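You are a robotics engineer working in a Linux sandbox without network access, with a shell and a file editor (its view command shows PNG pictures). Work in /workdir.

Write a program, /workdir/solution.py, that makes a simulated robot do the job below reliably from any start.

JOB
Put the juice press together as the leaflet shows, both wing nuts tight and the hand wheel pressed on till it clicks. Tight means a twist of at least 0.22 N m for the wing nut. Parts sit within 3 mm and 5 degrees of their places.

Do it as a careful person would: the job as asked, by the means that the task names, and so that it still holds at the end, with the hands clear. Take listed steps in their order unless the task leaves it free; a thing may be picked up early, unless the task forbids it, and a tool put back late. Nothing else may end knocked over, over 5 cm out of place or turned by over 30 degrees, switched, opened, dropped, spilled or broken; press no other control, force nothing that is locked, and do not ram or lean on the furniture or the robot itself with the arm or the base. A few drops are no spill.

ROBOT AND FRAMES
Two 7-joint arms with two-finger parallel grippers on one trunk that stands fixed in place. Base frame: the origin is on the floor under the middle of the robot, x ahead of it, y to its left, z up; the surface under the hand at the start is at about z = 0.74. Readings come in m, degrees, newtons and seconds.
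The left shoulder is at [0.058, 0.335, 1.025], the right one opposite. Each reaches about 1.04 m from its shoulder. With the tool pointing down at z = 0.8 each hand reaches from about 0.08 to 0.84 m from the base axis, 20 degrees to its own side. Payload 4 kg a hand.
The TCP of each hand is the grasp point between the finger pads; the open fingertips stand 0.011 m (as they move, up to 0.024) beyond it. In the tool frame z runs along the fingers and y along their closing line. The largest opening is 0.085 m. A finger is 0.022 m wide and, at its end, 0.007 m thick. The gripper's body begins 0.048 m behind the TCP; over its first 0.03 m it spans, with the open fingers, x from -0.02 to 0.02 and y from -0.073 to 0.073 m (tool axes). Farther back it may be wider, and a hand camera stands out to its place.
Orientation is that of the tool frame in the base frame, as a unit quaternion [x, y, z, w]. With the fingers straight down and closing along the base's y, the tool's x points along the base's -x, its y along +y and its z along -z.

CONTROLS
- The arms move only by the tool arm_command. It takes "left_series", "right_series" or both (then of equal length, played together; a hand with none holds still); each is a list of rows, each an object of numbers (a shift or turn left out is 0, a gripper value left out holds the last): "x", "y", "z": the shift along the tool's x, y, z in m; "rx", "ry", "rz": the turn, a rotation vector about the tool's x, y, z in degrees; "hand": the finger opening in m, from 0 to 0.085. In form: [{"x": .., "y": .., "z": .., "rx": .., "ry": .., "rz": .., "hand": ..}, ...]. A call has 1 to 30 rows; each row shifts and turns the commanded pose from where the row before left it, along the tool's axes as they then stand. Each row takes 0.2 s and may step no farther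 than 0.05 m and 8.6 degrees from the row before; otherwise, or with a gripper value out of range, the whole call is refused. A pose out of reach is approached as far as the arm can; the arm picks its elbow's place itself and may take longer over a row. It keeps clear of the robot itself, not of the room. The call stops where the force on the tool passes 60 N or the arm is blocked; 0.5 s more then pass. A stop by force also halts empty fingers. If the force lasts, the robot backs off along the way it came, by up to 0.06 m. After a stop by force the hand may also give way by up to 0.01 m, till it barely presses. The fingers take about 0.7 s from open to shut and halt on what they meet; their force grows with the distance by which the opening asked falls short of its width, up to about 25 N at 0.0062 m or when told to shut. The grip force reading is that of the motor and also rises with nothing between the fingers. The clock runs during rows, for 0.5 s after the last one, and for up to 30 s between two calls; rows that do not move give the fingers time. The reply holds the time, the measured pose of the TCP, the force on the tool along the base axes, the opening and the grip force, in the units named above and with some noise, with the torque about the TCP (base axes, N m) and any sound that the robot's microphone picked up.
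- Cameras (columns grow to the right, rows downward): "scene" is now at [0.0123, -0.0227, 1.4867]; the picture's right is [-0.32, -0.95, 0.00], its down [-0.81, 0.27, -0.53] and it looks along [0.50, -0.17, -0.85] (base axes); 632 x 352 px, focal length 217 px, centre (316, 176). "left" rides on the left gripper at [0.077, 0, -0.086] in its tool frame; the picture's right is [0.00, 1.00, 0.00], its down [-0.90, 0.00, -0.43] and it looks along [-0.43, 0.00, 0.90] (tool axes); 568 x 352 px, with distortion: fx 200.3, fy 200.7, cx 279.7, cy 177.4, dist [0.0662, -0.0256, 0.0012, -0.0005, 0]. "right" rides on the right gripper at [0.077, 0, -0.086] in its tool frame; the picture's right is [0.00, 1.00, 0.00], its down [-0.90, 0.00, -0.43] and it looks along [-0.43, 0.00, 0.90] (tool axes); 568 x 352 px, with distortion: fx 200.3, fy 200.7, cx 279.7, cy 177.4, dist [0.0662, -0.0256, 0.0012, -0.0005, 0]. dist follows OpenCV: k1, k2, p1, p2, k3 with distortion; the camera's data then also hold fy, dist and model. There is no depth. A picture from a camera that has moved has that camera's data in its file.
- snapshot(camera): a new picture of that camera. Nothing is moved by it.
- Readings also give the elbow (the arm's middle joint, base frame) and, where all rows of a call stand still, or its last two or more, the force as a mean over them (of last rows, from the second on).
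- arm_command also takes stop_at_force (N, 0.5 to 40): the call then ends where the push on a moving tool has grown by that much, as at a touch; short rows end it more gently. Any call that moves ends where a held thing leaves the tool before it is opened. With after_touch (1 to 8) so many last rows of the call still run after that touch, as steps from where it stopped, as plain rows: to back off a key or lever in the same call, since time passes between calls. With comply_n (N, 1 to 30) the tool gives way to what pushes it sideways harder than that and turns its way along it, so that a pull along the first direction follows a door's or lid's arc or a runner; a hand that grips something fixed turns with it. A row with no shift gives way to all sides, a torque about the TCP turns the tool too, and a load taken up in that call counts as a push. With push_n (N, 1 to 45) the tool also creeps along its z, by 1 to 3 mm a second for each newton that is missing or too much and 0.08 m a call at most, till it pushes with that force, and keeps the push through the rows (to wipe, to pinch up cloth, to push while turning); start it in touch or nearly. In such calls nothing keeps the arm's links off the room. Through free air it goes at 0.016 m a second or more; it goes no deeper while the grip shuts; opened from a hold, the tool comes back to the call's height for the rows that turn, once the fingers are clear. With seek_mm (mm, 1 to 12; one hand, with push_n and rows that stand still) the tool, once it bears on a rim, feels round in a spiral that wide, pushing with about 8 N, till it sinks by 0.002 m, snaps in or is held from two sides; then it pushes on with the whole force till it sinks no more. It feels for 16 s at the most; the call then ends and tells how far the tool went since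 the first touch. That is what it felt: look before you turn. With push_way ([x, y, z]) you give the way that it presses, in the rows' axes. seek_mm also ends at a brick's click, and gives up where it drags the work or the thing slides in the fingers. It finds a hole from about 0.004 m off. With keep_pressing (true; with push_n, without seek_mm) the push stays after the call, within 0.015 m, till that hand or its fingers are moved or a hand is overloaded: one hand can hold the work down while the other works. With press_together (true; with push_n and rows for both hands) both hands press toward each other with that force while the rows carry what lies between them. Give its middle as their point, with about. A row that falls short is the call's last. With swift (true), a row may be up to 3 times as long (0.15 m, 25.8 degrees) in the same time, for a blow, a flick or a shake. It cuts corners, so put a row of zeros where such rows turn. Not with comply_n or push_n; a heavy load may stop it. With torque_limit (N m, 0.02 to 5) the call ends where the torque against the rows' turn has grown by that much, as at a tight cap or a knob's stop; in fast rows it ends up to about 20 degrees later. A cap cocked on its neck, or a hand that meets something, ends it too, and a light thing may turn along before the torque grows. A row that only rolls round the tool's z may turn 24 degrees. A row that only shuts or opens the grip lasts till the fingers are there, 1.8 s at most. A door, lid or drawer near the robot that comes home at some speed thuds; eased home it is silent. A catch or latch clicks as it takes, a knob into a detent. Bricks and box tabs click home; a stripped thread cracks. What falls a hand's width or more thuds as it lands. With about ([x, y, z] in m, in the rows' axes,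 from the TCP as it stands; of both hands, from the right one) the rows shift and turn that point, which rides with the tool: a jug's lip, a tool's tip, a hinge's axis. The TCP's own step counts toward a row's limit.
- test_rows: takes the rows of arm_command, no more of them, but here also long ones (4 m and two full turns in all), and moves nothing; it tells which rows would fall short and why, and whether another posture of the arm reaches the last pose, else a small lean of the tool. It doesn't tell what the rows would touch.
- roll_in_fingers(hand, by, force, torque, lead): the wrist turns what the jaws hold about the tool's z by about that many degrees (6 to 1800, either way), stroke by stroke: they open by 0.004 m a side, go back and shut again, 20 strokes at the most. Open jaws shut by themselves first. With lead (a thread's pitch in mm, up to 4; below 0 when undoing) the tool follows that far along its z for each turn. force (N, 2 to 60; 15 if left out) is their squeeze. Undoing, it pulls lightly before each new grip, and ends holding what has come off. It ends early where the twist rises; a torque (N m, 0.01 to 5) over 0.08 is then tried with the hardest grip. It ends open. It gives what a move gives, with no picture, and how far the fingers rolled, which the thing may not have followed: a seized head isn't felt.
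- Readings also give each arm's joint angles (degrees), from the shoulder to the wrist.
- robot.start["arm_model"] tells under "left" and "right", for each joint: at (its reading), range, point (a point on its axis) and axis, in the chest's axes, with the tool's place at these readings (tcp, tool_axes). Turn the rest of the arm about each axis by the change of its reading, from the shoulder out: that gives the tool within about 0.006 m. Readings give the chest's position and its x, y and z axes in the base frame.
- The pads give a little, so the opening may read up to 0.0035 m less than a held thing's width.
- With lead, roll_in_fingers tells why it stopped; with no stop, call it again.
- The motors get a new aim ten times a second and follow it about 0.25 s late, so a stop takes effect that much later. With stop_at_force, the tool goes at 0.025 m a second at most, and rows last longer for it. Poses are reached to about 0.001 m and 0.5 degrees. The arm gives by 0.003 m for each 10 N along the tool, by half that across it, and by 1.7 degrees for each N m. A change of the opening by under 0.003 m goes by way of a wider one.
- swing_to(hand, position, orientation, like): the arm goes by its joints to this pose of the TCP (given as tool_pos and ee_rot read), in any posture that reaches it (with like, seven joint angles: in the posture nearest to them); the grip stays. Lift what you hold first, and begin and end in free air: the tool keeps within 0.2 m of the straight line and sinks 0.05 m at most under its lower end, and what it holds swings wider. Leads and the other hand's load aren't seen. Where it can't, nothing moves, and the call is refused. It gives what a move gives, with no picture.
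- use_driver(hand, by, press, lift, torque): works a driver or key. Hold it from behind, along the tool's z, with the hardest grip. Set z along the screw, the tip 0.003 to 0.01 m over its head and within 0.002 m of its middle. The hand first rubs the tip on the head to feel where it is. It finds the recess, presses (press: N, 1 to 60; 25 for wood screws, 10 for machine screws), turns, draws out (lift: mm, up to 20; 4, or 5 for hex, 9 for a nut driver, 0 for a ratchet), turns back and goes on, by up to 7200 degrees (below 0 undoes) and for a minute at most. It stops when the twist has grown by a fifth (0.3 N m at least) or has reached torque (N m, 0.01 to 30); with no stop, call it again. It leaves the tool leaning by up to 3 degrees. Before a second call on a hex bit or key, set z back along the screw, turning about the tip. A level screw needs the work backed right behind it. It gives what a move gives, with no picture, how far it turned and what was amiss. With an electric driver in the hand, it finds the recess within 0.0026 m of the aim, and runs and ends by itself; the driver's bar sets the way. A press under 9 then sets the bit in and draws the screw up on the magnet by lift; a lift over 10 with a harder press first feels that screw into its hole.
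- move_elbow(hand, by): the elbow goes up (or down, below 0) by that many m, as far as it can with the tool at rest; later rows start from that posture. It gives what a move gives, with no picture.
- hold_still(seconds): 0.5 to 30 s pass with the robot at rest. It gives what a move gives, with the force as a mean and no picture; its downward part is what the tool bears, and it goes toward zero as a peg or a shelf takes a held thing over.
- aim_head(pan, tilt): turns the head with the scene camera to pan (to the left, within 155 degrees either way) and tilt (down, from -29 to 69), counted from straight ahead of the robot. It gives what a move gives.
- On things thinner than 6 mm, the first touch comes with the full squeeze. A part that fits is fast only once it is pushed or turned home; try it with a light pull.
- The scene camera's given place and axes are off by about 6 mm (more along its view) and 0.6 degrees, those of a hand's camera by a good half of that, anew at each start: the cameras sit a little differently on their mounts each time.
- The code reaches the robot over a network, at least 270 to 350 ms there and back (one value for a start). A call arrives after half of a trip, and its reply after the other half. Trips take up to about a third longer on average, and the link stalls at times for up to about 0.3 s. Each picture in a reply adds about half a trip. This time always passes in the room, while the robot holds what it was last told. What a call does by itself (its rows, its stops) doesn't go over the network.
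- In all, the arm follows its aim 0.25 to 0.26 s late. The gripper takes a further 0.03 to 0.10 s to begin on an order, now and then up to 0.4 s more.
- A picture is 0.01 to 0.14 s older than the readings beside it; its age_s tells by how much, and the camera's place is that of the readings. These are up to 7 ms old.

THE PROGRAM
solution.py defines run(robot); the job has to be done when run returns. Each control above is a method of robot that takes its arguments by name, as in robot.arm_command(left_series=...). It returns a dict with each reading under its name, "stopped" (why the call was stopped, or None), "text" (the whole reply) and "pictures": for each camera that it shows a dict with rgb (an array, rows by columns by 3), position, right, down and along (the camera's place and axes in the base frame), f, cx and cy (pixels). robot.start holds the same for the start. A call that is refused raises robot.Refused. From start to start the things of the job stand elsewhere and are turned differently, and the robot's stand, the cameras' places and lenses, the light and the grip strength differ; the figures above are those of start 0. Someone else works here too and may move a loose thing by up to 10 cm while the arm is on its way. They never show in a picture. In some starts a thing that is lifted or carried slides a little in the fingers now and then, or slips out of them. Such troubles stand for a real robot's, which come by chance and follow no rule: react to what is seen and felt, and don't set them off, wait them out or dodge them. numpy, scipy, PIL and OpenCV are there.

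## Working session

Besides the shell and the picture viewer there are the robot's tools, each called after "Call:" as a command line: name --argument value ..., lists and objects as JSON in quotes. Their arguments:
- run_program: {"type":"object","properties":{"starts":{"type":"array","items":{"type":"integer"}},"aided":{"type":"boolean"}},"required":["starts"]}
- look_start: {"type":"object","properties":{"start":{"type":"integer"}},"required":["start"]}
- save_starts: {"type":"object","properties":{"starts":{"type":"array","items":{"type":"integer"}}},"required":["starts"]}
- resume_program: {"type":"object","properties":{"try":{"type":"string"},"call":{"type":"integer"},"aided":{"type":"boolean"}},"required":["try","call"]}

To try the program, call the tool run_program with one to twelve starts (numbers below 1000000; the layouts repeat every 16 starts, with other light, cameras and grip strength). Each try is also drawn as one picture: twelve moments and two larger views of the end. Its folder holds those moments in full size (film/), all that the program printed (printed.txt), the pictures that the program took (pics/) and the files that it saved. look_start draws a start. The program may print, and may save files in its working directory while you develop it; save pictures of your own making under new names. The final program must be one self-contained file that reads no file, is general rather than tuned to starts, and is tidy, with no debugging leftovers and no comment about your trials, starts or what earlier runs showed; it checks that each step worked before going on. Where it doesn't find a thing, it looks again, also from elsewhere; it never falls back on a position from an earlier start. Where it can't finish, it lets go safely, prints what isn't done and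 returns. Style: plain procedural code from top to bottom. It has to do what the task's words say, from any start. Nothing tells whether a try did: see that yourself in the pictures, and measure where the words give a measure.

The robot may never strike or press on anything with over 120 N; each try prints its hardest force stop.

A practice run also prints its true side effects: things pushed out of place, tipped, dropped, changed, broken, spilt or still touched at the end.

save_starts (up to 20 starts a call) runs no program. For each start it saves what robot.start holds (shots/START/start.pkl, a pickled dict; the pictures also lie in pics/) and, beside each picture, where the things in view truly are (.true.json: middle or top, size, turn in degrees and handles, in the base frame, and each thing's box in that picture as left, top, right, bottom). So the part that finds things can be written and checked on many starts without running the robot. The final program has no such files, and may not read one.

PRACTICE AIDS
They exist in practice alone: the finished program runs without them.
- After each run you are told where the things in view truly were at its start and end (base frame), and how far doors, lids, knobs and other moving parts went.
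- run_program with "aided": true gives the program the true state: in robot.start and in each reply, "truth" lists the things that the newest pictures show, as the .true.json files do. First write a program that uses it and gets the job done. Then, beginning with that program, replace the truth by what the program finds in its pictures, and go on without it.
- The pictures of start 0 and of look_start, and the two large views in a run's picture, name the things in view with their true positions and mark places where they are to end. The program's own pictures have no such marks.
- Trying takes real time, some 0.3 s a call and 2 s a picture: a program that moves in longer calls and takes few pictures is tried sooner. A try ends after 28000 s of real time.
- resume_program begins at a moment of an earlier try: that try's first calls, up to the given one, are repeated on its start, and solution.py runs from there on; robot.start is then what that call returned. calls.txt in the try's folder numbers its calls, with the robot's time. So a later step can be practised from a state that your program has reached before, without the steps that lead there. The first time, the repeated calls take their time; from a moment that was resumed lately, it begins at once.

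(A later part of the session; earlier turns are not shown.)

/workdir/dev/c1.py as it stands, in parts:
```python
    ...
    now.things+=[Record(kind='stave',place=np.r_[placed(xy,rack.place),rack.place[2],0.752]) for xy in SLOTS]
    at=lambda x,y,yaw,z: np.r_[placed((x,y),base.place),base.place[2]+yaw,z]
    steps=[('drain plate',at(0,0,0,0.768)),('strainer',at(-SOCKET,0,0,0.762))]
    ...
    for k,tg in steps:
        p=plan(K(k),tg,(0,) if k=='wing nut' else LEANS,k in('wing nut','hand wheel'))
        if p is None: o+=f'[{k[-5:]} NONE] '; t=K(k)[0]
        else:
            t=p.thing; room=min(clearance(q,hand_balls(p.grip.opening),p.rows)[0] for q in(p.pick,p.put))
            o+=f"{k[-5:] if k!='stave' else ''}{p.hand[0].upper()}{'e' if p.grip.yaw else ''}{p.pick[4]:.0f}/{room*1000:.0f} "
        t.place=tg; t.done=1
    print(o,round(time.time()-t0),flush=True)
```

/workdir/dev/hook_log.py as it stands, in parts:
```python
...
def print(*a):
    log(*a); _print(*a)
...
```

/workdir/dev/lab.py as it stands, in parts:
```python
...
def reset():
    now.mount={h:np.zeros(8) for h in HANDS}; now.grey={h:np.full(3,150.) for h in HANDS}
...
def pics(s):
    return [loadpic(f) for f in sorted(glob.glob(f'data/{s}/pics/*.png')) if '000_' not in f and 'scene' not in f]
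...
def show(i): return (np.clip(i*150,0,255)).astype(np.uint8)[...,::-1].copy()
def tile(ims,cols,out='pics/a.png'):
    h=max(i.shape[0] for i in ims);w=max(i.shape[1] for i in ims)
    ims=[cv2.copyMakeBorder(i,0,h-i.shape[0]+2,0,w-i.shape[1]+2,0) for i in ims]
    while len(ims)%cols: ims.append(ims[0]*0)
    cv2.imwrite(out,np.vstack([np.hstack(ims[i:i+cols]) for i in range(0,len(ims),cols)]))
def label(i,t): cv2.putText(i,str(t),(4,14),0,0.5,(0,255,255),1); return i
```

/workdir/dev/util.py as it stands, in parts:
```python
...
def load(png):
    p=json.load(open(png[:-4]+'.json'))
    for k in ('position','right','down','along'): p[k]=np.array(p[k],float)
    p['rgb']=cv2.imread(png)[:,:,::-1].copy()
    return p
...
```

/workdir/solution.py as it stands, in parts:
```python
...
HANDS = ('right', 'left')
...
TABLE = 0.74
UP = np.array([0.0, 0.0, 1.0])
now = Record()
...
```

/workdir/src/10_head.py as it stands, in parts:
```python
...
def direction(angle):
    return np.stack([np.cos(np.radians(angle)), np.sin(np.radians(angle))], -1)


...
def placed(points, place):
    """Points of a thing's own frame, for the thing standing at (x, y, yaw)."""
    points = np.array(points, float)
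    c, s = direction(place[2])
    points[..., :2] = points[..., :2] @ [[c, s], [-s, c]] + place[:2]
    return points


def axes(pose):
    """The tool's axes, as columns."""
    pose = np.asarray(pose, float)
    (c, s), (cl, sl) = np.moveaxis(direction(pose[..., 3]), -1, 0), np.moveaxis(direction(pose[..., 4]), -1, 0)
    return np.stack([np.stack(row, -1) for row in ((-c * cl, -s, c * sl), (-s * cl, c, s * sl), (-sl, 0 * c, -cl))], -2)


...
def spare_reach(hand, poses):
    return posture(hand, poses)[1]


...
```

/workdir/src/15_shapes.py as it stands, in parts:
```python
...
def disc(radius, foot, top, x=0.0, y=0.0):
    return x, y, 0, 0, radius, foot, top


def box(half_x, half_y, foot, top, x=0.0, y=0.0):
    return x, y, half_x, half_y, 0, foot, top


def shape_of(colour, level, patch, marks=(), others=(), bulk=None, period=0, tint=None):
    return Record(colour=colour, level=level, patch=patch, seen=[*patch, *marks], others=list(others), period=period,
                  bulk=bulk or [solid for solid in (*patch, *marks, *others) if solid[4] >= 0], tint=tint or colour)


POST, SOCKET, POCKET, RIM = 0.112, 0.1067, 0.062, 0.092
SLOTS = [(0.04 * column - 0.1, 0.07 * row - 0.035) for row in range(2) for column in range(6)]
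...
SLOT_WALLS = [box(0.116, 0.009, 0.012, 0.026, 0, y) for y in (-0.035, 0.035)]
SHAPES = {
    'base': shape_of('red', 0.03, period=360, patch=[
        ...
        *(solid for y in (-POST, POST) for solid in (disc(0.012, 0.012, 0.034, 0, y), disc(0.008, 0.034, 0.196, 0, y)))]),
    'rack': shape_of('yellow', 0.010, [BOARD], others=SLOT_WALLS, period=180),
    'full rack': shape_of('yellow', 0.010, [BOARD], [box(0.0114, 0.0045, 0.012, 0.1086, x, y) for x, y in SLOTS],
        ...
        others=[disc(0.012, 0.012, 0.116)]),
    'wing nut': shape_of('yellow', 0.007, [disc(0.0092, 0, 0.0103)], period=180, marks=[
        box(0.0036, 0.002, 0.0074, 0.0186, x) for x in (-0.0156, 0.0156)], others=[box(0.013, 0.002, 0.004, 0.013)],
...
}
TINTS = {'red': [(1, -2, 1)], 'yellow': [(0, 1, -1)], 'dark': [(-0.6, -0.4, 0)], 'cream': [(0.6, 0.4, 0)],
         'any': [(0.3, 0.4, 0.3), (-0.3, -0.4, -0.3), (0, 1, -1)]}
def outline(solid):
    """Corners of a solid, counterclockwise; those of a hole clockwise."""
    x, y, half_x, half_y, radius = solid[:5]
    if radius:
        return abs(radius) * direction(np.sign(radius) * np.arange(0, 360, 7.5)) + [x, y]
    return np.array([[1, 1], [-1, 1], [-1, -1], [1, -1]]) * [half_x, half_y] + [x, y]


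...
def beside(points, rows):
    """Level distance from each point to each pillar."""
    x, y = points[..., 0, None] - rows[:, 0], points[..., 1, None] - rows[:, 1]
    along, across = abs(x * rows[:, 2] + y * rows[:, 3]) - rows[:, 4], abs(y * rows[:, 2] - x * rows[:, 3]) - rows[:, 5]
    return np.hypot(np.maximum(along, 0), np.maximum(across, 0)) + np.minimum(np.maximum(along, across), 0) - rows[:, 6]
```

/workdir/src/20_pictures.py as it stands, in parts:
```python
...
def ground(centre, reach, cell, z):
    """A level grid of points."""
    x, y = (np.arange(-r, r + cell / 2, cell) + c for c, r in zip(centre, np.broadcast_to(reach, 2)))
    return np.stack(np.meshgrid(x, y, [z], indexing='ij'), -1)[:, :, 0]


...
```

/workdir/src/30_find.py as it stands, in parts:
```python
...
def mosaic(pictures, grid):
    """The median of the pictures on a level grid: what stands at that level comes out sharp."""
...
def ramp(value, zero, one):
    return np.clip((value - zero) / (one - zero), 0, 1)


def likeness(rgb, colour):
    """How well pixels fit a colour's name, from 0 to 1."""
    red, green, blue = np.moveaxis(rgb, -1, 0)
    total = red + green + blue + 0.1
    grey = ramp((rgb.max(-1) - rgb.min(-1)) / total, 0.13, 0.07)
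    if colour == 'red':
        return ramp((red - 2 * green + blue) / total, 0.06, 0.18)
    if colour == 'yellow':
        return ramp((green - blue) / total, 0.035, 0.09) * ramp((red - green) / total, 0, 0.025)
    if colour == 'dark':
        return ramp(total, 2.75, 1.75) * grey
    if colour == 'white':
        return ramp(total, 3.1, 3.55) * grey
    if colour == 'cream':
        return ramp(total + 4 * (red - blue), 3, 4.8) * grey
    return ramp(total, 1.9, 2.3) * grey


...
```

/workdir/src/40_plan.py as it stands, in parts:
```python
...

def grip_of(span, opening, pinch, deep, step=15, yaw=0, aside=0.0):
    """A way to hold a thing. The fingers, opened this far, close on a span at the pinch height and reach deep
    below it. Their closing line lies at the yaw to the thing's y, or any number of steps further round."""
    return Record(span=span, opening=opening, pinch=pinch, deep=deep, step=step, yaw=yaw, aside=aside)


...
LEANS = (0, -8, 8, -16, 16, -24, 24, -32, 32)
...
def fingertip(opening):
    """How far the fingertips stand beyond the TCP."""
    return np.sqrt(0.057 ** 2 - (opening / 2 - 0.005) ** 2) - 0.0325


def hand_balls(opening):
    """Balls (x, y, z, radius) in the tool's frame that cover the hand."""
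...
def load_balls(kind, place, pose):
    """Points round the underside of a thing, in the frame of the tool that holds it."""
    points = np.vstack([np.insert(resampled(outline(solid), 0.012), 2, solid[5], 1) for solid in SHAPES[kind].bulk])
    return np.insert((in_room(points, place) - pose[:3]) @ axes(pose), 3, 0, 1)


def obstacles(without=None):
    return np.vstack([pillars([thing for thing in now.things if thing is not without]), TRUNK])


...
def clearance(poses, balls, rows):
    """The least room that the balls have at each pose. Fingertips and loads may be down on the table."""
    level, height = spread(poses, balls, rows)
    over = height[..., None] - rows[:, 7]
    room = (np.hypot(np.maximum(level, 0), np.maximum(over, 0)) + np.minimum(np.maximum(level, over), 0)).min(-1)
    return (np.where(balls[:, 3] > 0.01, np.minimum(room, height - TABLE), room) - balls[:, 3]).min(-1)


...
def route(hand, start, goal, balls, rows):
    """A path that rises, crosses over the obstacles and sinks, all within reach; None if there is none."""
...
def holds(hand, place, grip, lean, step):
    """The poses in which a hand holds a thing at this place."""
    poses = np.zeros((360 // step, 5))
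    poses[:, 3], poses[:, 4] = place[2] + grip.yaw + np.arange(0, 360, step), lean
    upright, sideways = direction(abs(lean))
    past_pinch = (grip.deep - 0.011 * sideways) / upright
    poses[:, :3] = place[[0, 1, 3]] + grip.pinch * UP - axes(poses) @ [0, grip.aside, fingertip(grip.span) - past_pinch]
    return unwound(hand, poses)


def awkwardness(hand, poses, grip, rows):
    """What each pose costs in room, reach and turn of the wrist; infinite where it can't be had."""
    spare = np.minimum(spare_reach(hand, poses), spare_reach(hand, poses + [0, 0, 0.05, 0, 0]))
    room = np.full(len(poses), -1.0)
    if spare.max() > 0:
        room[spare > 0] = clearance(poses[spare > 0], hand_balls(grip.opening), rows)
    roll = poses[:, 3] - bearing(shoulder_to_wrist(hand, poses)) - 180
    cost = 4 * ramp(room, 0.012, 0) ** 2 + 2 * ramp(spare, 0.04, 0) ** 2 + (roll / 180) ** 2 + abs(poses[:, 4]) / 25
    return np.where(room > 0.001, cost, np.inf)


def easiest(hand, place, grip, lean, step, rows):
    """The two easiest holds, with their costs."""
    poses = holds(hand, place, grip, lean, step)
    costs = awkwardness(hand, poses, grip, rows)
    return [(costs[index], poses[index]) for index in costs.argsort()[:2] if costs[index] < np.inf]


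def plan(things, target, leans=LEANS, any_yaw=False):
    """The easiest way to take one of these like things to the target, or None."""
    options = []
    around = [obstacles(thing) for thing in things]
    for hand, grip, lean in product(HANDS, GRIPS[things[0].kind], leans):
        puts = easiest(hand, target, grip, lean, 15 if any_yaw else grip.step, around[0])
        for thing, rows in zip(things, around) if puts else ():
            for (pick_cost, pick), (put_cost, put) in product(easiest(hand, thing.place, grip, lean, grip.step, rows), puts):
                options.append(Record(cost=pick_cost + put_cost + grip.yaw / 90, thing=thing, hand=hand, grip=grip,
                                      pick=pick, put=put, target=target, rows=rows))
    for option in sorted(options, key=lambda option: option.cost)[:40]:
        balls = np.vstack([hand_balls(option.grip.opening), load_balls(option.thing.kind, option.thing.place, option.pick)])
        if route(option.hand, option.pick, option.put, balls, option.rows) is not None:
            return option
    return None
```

```bash
cd /workdir && python - <<'E'
s=open('src/15_shapes.py').read()
a=s.index("SHAPES = {"); b=s.index("    'rack': shape_of")
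s=s[:a]+'''FEET = [box(0.0217, 0.1343, 0, 0.011), box(0.036, 0.0193, 0, 0.016, -0.086), disc(0.017, 0.012, 0.0378, -SOCKET)]
POSTS = [box(0.015, 0.005, 0.012, 0.024, -0.135)] + [
    solid for y in (-POST, POST) for solid in (disc(0.012, 0.012, 0.034, 0, y), disc(0.008, 0.034, 0.196, 0, y))]
SHAPES = {
    'base': shape_of('red', 0.03, [disc(RIM, 0.0205, 0.0387), *FEET], others=[disc(0.072, 0.02, 0.042), *POSTS], period=360,
                     bulk=[disc(RIM, 0.0205, 0.028), *FEET, *POSTS,
                           *(disc(0.02, 0.0205, 0.041, *0.072 * direction(angle)) for angle in range(0, 360, 15))]),
'''+s[b:]
open('src/15_shapes.py','w').write(s)
s=open('src/40_plan.py').read()
s=s.replace("abs(poses[:, 4]) / 25","(poses[:, 4] / 20) ** 2")
open('src/40_plan.py','w').write(s)
E
python dev/c1.py | cut -c1-200
cat > dev/c2.py <<'E'
exec(open('/workdir/dev/lab.py').read())
W=pickle.load(open('dev/world.pkl','rb')); cal=pickle.load(open('dev/calib.pkl','rb')); ims=[]
for s in (2,5,9,12,13,14,15,8):
    now.things=[t for t in W[s] if t.kind in('base','rack','leaflet','wing nut','hand wheel')]
    reset(); P=pics(s); now.mount=cal[s][0]; g=ground(W[s][0].place[:2],0.2,0.001,0.75); im=show(mosaic(P,g)); px=lambda p:((p-g[0,0,:2])[:,::-1]/0.001).round().astype(np.int32)
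    for t in now.things: cv2.polylines(im,[px(placed(outline(o),t.place)) for o in SHAPES[t.kind].bulk],1,(0,255,0))
    ims.append(label(im[::-1,::-1].copy(),s))
    for t in now.things:
        if t.kind!='wing nut': continue
        o=f'{s} {t.place[:3].round(3)}'
        for name,gs in (('perp',[0]),('skew',[-25,25]),('tips',[90])):
          for leans in ((0,),LEANS):
            best=-1
            for yaw,h,l in product(gs,HANDS,leans):
                gr=grip_of(0.0185,0.030,0.006,0.0045,180,yaw) if yaw!=90 else grip_of(0.042,0.052,0.014,0.008,180,90)
                q=holds(h,t.place,gr,l,180); c=np.where(spare_reach(h,q+[0,0,.05,0,0])>0,clearance(q,hand_balls(gr.opening),obstacles(t)),-1).max()
                if c>best+0.001: best,bl=c,l
            o+=f' {name}:{best*1000:.0f}'+(f'@{bl}' if len(leans)>1 else '')
        print(o)
tile(ims,4)
E
python dev/c2.py
```

```text
 0 plateR0/11 ainerL0/6 Re8/5 Re-8/6 R0/10 R0/10 R0/10 R0/10 R0/10 R0/10 R0/10 L0/10 R0/10 R0/10 hoopR8/13  headR0/36 g nutR0/8 g nutR0/8 wheelR0/21  1
 2 plateR0/11 ainerR8/6 Le-8/5 Le8/6 R0/10 R0/10 R0/10 R0/10 R0/10 L0/10 L0/10 L0/10 L0/10 L0/10 hoopL0/14  headR0/36 g nutR0/8 [g nut NONE] wheelR0/21  2
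 3 plateR0/11 ainerL0/6 Re8/6 Re-8/6 R0/10 R0/10 R0/10 R0/10 R0/10 L0/10 R0/10 L0/10 L0/10 L0/10 hoopR0/14  headR0/36 g nutR0/8 g nutL0/8 wheelR0/21  2
 4 plateR0/11 ainerR0/6 Re8/5 Re-8/6 R0/10 R0/10 R0/10 R0/10 R0/10 R-8/9 R-8/9 L-8/9 R16/8 L-8/9 hoopR0/13  headR0/26 g nutR0/8 g nutR0/8 wheelR0/21  2
 5 plateR0/11 ainerR0/6 Re8/6 Re-8/5 R0/10 R0/10 R0/10 R-8/9 R-8/9 R-16/9 R-16/9 R-24/7 R24/7 R-32/4 hoopR0/13  headR0/36 [g nut NONE] [g nut NONE] wheelR0/21  1
 6 plateL-16/12 ainerR0/6 Re8/6 Re-8/6 R0/10 R0/10 R0/10 R0/10 R0/10 R0/10 R0/10 R-8/9 R-8/9 R8/7 hoopR0/13  headR0/36 g nutR0/8 g nutR0/8 wheelR0/16  1
 7 plateR0/11 ainerR0/6 Re8/6 Le0/5 R0/10 R0/10 R0/10 R0/10 R0/10 L0/10 R0/10 L0/10 R0/10 R0/10 hoopR0/14  headR0/36 g nutR0/8 g nutL0/8 wheelR0/21  2
 8 plateR0/11 ainerR0/6 Re8/5 Le0/6 R0/10 R0/10 R0/10 R0/10 R0/10 L0/10 R0/10 L0/10 R0/10 R0/10 hoopR0/14  headR0/36 g nutR0/8 g nutR0/8 wheelR0/21  2
 9 plateR0/11 ainerL0/6 Re8/6 Le8/5 R0/10 R0/10 R0/10 R0/10 R0/10 L0/10 L-8/9 L0/10 L0/10 L0/10 hoopR0/13  headR0/36 [g nut NONE] [g nut NONE] wheelR0/21  2
10 plateR0/11 ainerL-8/6 Re8/6 Re-8/6 R0/10 R0/10 R0/10 R0/10 R-8/9 L-8/9 R-8/9 L-8/9 [stave NONE] L-8/9 hoopR0/13  headR-8/7 g nutR0/8 g nutR0/8 wheelR0/21  2
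11 plateL0/6 ainerR0/6 Re8/6 Le0/5 R0/10 R0/10 R0/10 R0/10 R0/10 L0/10 R0/10 L0/10 R0/10 R0/10 hoopR0/13  headR0/36 g nutR0/8 g nutR0/8 wheelR0/21  2
12 plateR0/11 ainerR0/6 Re8/6 Re-8/10 R0/10 R0/10 R0/10 R0/10 R0/10 L0/10 R0/10 L0/10 R0/10 R0/10 hoopL0/14  headR0/36 g nutR0/8 [g nut NONE] wheelR0/21  2
13 plateR0/11 ainerR0/6 Re8/6 Re-8/6 R0/10 R0/10 R0/10 R0/10 R0/10 R0/10 R-8/9 R-8/9 R16/8 R-16/8 hoopR0/13  headR-16/37 [g nut NONE] [g nut NONE] wheelR0/21  1
14 plateR0/11 ainerR8/6 Re8/6 Le0/5 R0/10 R0/10 R0/10 R0/10 R0/10 L0/10 R0/10 L0/10 L0/10 L0/10 hoopR0/13  headR0/36 g nutR0/8 g nutR0/2 wheelR0/21  2
15 plateR0/11 ainerR8/6 Le-8/5 Le8/6 R0/10 L0/10 R0/10 L-8/9 R0/10 L0/10 L0/10 L0/10 L0/10 L0/10 hoopR0/13  headR0/36 g nutR0/8 g nutR0/8 wheelR0/21  2
2 [  0.427  -0.037 115.566] perp:-6 perp:1@-32 skew:-6 skew:4@32 tips:-6 tips:4@24
2 [  0.353  -0.508 133.129] perp:39 perp:40@-8 skew:39 skew:40@-8 tips:45 tips:46@-8
5 [ 0.411 -0.227  7.695] perp:8 perp:8@0 skew:8 skew:12@-32 tips:9 tips:12@-32
5 [  0.493  -0.358 174.116] perp:-31 perp:13@-32 skew:11 skew:18@32 tips:2 tips:12@-32
9 [ 0.393 -0.209 93.962] perp:6 perp:17@-32 skew:12 skew:25@-32 tips:-3 tips:1@-32
9 [ 0.41  -0.117  7.186] perp:0 perp:0@0 skew:-0 skew:1@-32 tips:-7 tips:-6@-32
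12 [  0.283  -0.58  104.98 ] perp:17 perp:22@24 skew:21 skew:25@-32 tips:36 tips:39@-32
12 [ 0.556 -0.283 18.727] perp:-2 perp:-2@0 skew:1 skew:2@8 tips:-1 tips:2@-32
13 [  0.743  -0.053 119.007] perp:-1000 perp:40@-16 skew:-1000 skew:40@-16 tips:-1000 tips:46@-8
13 [ 0.752 -0.686 67.381] perp:-1000 perp:-1000@-8 skew:-1000 skew:39@-24 tips:-1000 tips:46@-16
14 [ 0.483 -0.039 74.255] perp:11 perp:25@24 skew:11 skew:26@24 tips:-16 tips:7@-24
14 [ 0.58  -0.549 46.006] perp:39 perp:40@-8 skew:39 skew:40@-8 tips:45 tips:46@-8
15 [ 0.31  -0.051 35.835] perp:39 perp:40@-8 skew:39 skew:40@-8 tips:45 tips:46@-8
15 [  0.365  -0.536 179.415] perp:30 perp:36@-24 skew:39 skew:39@0 tips:34 tips:36@-32
8 [ 0.627 -0.065 47.117] perp:37 perp:40@-8 skew:39 skew:40@-8 tips:45 tips:46@-8
8 [  0.469  -0.467 147.4  ] perp:39 perp:40@-8 skew:39 skew:40@-8 tips:45 tips:46@-8
```

View /workdir/pics/a.png

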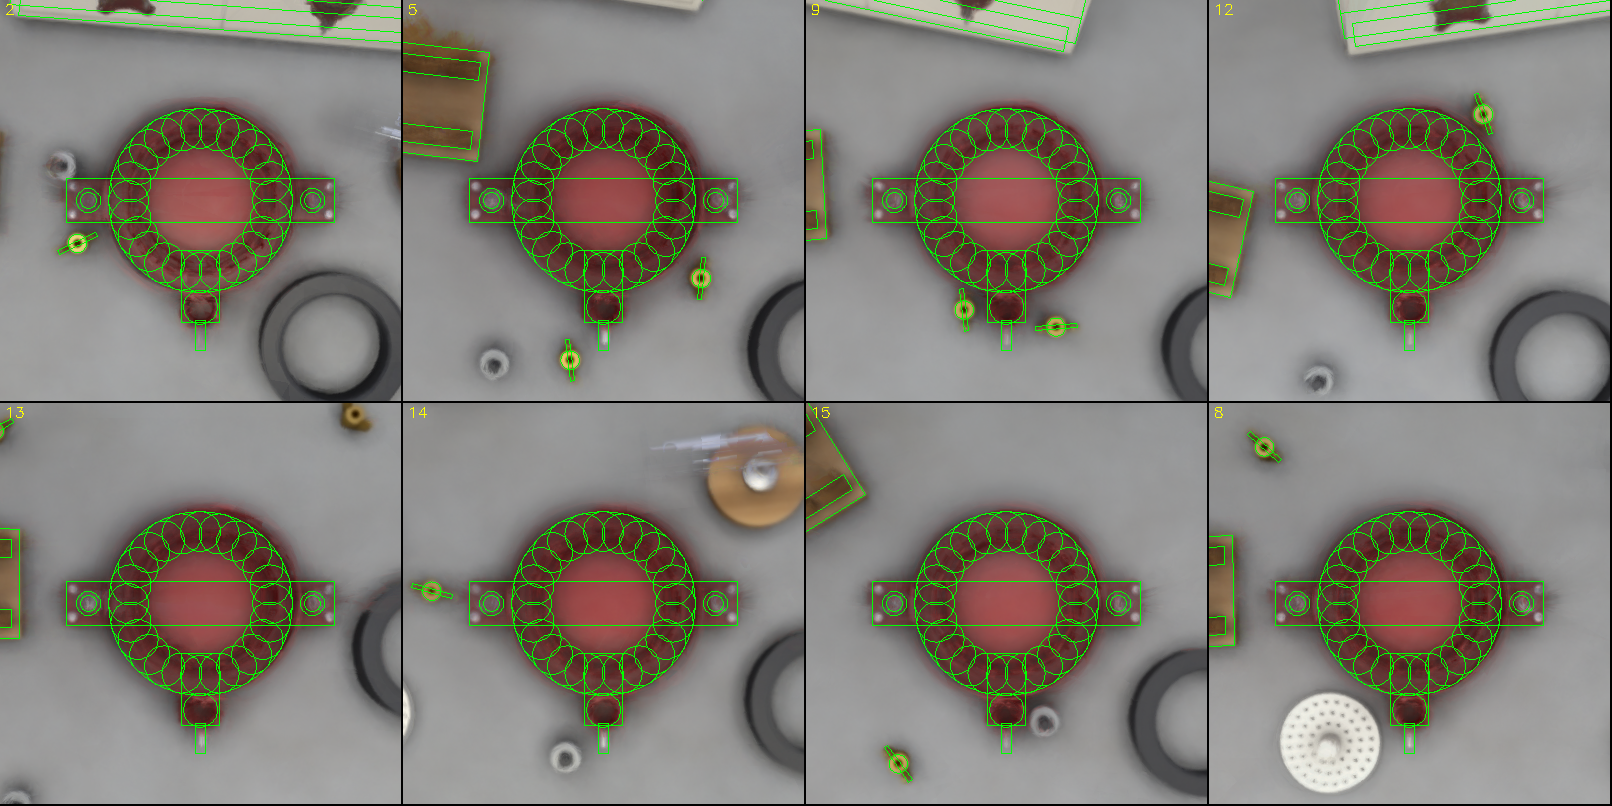

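```bash
cd /workdir && python - <<'E'
s=open('src/15_shapes.py').read()
s=s.replace("'wing nut': shape_of('yellow', 0.007, [disc(0.0092, 0, 0.0103)], period=180, marks=[","'wing nut': shape_of('brass', 0.010, [disc(0.0092, 0, 0.0103), disc(-0.0038, 0.0103, 0.0103)], period=180, marks=[")
s=s.replace("'yellow': [(0, 1, -1)],","'yellow': [(0, 1, -1)], 'brass': [(0, 1, -1)],")
open('src/15_shapes.py','w').write(s)
s=open('src/30_find.py').read()
s=s.replace('''    if colour == 'yellow':
        return ramp((green - blue) / total, 0.035, 0.09) * ramp((red - green) / total, 0, 0.025)
''','''    if colour == 'yellow':
        return ramp((green - blue) / total, 0.035, 0.09) * ramp((red - green) / total, 0, 0.025)
    if colour == 'brass':
        return likeness(rgb, 'yellow') * ramp(green - blue, 0.1, 0.5)
''')
open('src/30_find.py','w').write(s)
s=open('src/40_plan.py').read()
a=s.index("def grip_of"); b=s.index("LEANS =")
s=s[:a]+'''def grip_of(span, opening, pinch, deep, step=15, yaw=0, off=(0, 0)):
    """A way to hold a thing. The fingers, opened this far, close on a span at the pinch height, this far off the
    thing's middle, and reach deep below it. They close at the yaw to the thing's y, or whole steps further round."""
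    return Record(span=span, opening=opening, pinch=pinch, deep=deep, step=step, yaw=yaw, off=off)


GRIPS = {
    'drain plate': [grip_of(0.0216, 0.042, 0.019, 0.010)],
    'strainer': [grip_of(0.014, 0.032, 0.028, 0.006)],
    'stave': [grip_of(0.010, 0.022, 0.087, 0.012, 180), grip_of(0.024, 0.031, 0.091, 0.010, 180, yaw=90)],
    'hoop': [grip_of(0.022, 0.038, 0.009, 0.007, off=(0, y)) for y in (-0.0625, 0.0625)],
    'press head': [grip_of(0.026, 0.045, 0.078, 0.010, 180)],
    'wing nut': [grip_of(0.0185, 0.032, 0.006, 0.0045, 180)] + [
        grip_of(0.004, 0.016, 0.012, 0.007, 180, off=(x, 0)) for x in (-0.022, 0.022)],
    'hand wheel': [grip_of(0.0516, 0.066, 0.018, 0.009, 60)],
}
'''+s[b:]
s=s.replace('''    poses[:, :3] = place[[0, 1, 3]] + grip.pinch * UP - axes(poses) @ [0, grip.aside, fingertip(grip.span) - past_pinch]
''','''    pinched = place[[0, 1, 3]] + grip.pinch * UP + axes(poses * [1, 1, 1, 1, 0]) @ [*grip.off, 0]
    poses[:, :3] = pinched - axes(poses)[..., 2] * (fingertip(grip.span) - past_pinch)
''')
a=s.index("def plan(things")
s=s[:a]+'''def direct(things, target):
    """The easiest way to take one of these like things straight to the target, or None.
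    A nut that is to be screwed on has to be held by its boss, with the tool along its axis."""
    kind = things[0].kind
    screwed = kind == 'wing nut' and target[3] > TABLE
    any_yaw = kind in ('wing nut', 'hand wheel')
    around = [obstacles(thing) for thing in things]
    ways = []
    for hand, grip, lean in product(HANDS, GRIPS[kind][:1 if screwed else None], (0,) if screwed else LEANS):
        puts = easiest(hand, target, grip, lean, 15 if any_yaw else grip.step, around[0])
        for thing, rows in zip(things, around) if puts else ():
            for (pick_cost, pick), (put_cost, put) in product(easiest(hand, thing.place, grip, lean, grip.step, rows), puts):
                ways.append(Record(cost=pick_cost + put_cost + grip.yaw / 90, thing=thing, hand=hand, grip=grip,
                                   pick=pick, put=put, target=target, rows=rows))
    for way in sorted(ways, key=lambda way: way.cost)[:40]:
        way.load = load_balls(kind, way.thing.place, way.pick)
        if route(way.hand, way.pick, way.put, np.vstack([hand_balls(way.grip.opening), way.load]), way.rows) is not None:
            return way
    return None


def slot_places():
    return [np.r_[placed(slot, now.rack.place), now.rack.place[2], TABLE + 0.012] for slot in SLOTS]


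def resting_places(thing):
    """Free places where a thing can be set down on its way; the nearest first."""
    if thing.kind == 'stave':
        places = [place for place in slot_places()
                  if all(np.linalg.norm(other.place[:2] - place[:2]) > 0.015 for other in now.things if other.kind == 'stave')]
    else:
        points = load_balls(thing.kind, np.r_[0, 0, thing.place[2], 0], np.zeros(5))
        rows = obstacles(thing)
        places = [np.r_[point[:2], thing.place[2], TABLE] for point in ground((0.5, -0.1), (0.2, 0.55), 0.05, TABLE).reshape(-1, 3)
                  if cv2.pointPolygonTest(now.table, tuple(point[:2]), True) > 0.09
                  and beside(point, rows).min() > 0.07 and clearance(np.r_[point, 0, 0], points, rows) > 0.03]
    return sorted(places, key=lambda place: np.linalg.norm(place[:2] - thing.place[:2]))


def plan(things, target):
    """The easiest next move towards the target: straight there, or else to a place from where it is easier."""
    best = direct(things, target)
    bar = best.cost - 1.5 if best else np.inf
    for thing in things if bar > 3.5 else ():
        for place in resting_places(thing)[:25]:
            first = direct([thing], place)
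            if first and first.cost < bar:
                stand, thing.place = thing.place, place
                onward = direct([thing], target)
                thing.place = stand
                if onward and onward.cost < bar:
                    best, bar = first, max(first.cost, onward.cost) - 0.5
    return best
'''
open('src/40_plan.py','w').write(s)
s=open('dev/c1.py').read()
s=s.replace("""        p=plan(K(k),tg,(0,) if k=='wing nut' else LEANS,k in('wing nut','hand wheel'))
""","""      for i in range(3):
        p=plan(K(k),tg)
""").replace("t=K(k)[0]\n","t=K(k)[0]; t.place=tg; t.done=1; break\n").replace("        t.place=tg; t.done=1\n","""        t.place=p.target
        if p.target is tg: t.done=1; break
        o+=f'RELAY{"w" if p.grip.off[0] else ""}{p.cost:.1f}> '
""").replace("    at=lambda","    now.rack=rack; now.table=np.array([[0.24,-0.75],[0.95,-0.75],[0.95,0.35],[0.24,0.35]],np.float32)\n    at=lambda")
open('dev/c1.py','w').write(s)
E
python dev/b3.py | cut -c1-3,100-; python dev/c1.py | sed 's/R0\/10 /./g; s/L0\/10 /,/g'
```

```text
 0 wheel 0.79/0.17  | g nut 0.70/0.58  | g nut 0.58/0.06  | ainer 0.88/0.33 e0.9 |  20
 2  wheel 0.76/0.18  | g nut 0.77/0.61  | g nut 0.61/0.00  | ainer 0.80/0.22 e0.3 |  19
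 3 wheel 0.76/0.18  | g nut 0.66/0.57  | g nut 0.57/0.06  | ainer 0.86/0.43 e0.8 |  20
 4 0.77/0.15  | g nut 0.76/0.61  | g nut 0.61/0.00  | ainer 0.84/0.35 e1.0 |  19
 5 wheel 0.76/0.20  | g nut 0.79/0.74  | g nut 0.74/0.08  | ainer 0.93/0.38 e1.3 |  20
 6 wheel 0.72/0.18  | g nut 0.64/0.58  | g nut 0.58/0.05  | ainer 0.88/0.36 e0.6 |  20
 7  wheel 0.74/0.24  | g nut 0.58/0.48  | g nut 0.48/0.04  | ainer 0.85/0.43 e0.6 |  19
 8 eel 0.79/0.20  | g nut 0.63/0.60  | g nut 0.60/0.11  | ainer 0.93/0.38 e0.9 |  20
 9  wheel 0.77/0.19  | g nut 0.78/0.77  | g nut 0.77/0.07  | ainer 0.89/0.33 e0.6 |  19
10 0.76/0.20  | g nut 0.75/0.56  | g nut 0.56/0.08  | ainer 0.90/0.40 e0.4 |  19
11 eel 0.75/0.18  | g nut 0.80/0.66  | g nut 0.66/0.07  | ainer 0.92/0.39 e1.2 |  21
12 eel 0.76/0.15  | g nut 0.67/0.67  | g nut 0.67/0.07  | ainer 0.92/0.46 e0.8 |  19
13 eel 0.78/0.14  | g nut 0.59/0.55  | g nut 0.55/0.00  | ainer 0.94/0.36 e1.5 |  19
14 el 0.75/0.20  | g nut 0.56/0.54  | g nut 0.54/0.04  | ainer 0.86/0.40 e1.2 |  19
15 wheel 0.79/0.16  | g nut 0.68/0.62  | g nut 0.62/0.06  | ainer 0.93/0.40 e1.3 |  20
 0 plateR0/11 ainerL0/8 Re8/5 Re-8/6 .......,..hoopR8/13  headR0/36 g nutR0/8 g nutR0/8 wheelR0/21  2
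 2 plateR0/11 ainerR8/7 Le-8/5 Le8/6 .....,,,,,hoopL0/14  headR0/36 g nutR0/8 g nutR8/13 RELAYw0.5> g nutR0/8 wheelR0/21  5
 3 plateR0/11 ainerL0/8 Re8/6 Re-8/6 .....,.,,,hoopR0/14  headR0/36 g nutR0/8 g nutL0/8 wheelR0/21  2
 4 plateR0/11 ainerR0/8 Re8/5 Re-8/6 .....R-8/9 R-8/9 L-8/9 R16/8 L-8/9 hoopR0/13  headR0/26 g nutR0/8 g nutR0/8 wheelR0/21  2
 5 plateR0/11 ainerR0/8 Re8/6 Re-8/5 ...R-8/9 R-8/9 R-16/9 R-16/9 R-24/7 R24/7 Le-8/68 RELAY1.5> R-16/8 hoopR0/13  headR0/36 g nutL0/24 RELAYw0.4> g nutR0/8 g nutL-32/29 RELAYw6.3> g nutR0/4 wheelR0/21  11
 6 plateL-16/12 ainerR0/8 Re8/6 Re-8/6 .......R-8/9 R-8/9 R8/7 hoopR0/13  headR0/36 g nutR0/8 g nutR0/8 wheelR0/16  2
 7 plateR0/11 ainerR0/8 Re8/6 Le0/5 .....,.,..hoopR0/14  headR0/36 g nutR0/8 g nutL0/8 wheelR0/21  2
 8 plateR0/11 ainerR0/8 Re8/5 Le0/6 .....,.,..hoopR0/14  headR0/36 g nutR0/8 g nutR0/8 wheelR0/21  2
 9 plateR0/11 ainerL0/8 Re8/6 Le8/5 .....,L-8/9 ,,,hoopR0/13  headR0/36 g nutR0/12 RELAYw0.2> g nutR0/8 g nutL0/6 RELAYw1.6> g nutL0/8 wheelR0/21  11
10 plateR0/11 ainerL0/8 Re8/6 Re-8/6 ....R-8/9 L-8/9 R-8/9 L-8/9 L0/19 RELAY0.2> R-8/9 L-8/9 hoopR0/13  headR-8/7 g nutR0/8 g nutR0/8 wheelR0/21  4
11 plateL0/6 ainerR0/8 Re8/6 Le0/5 .....,.,..hoopR0/13  headR0/36 g nutR0/8 g nutR0/8 wheelR0/21  2
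12 plateR0/11 ainerR0/8 Re8/6 Re-8/10 .....,.,..hoopL0/14  headR0/36 g nutR0/8 g nutR0/2 RELAYw2.6> g nutR0/8 wheelR0/21  4
13 plateR0/11 ainerR0/8 Re8/6 Re-8/6 ......R-8/9 R-8/9 R16/8 R-16/8 hoopR0/13  headR-16/37 g nutR0/8 g nutL-16/16 RELAYw1.7> g nutR0/8 wheelR0/21  5
14 plateR0/11 ainerL0/8 Re8/6 Le0/5 .....,.,,,hoopR0/13  headR0/36 g nutR0/8 g nutR0/2 wheelR0/21  2
15 plateR0/11 ainerR0/8 Le-8/5 Le8/6 .,.L-8/9 .,,,,,hoopR0/13  headR0/36 g nutR0/8 g nutR0/8 wheelR0/21  2
```

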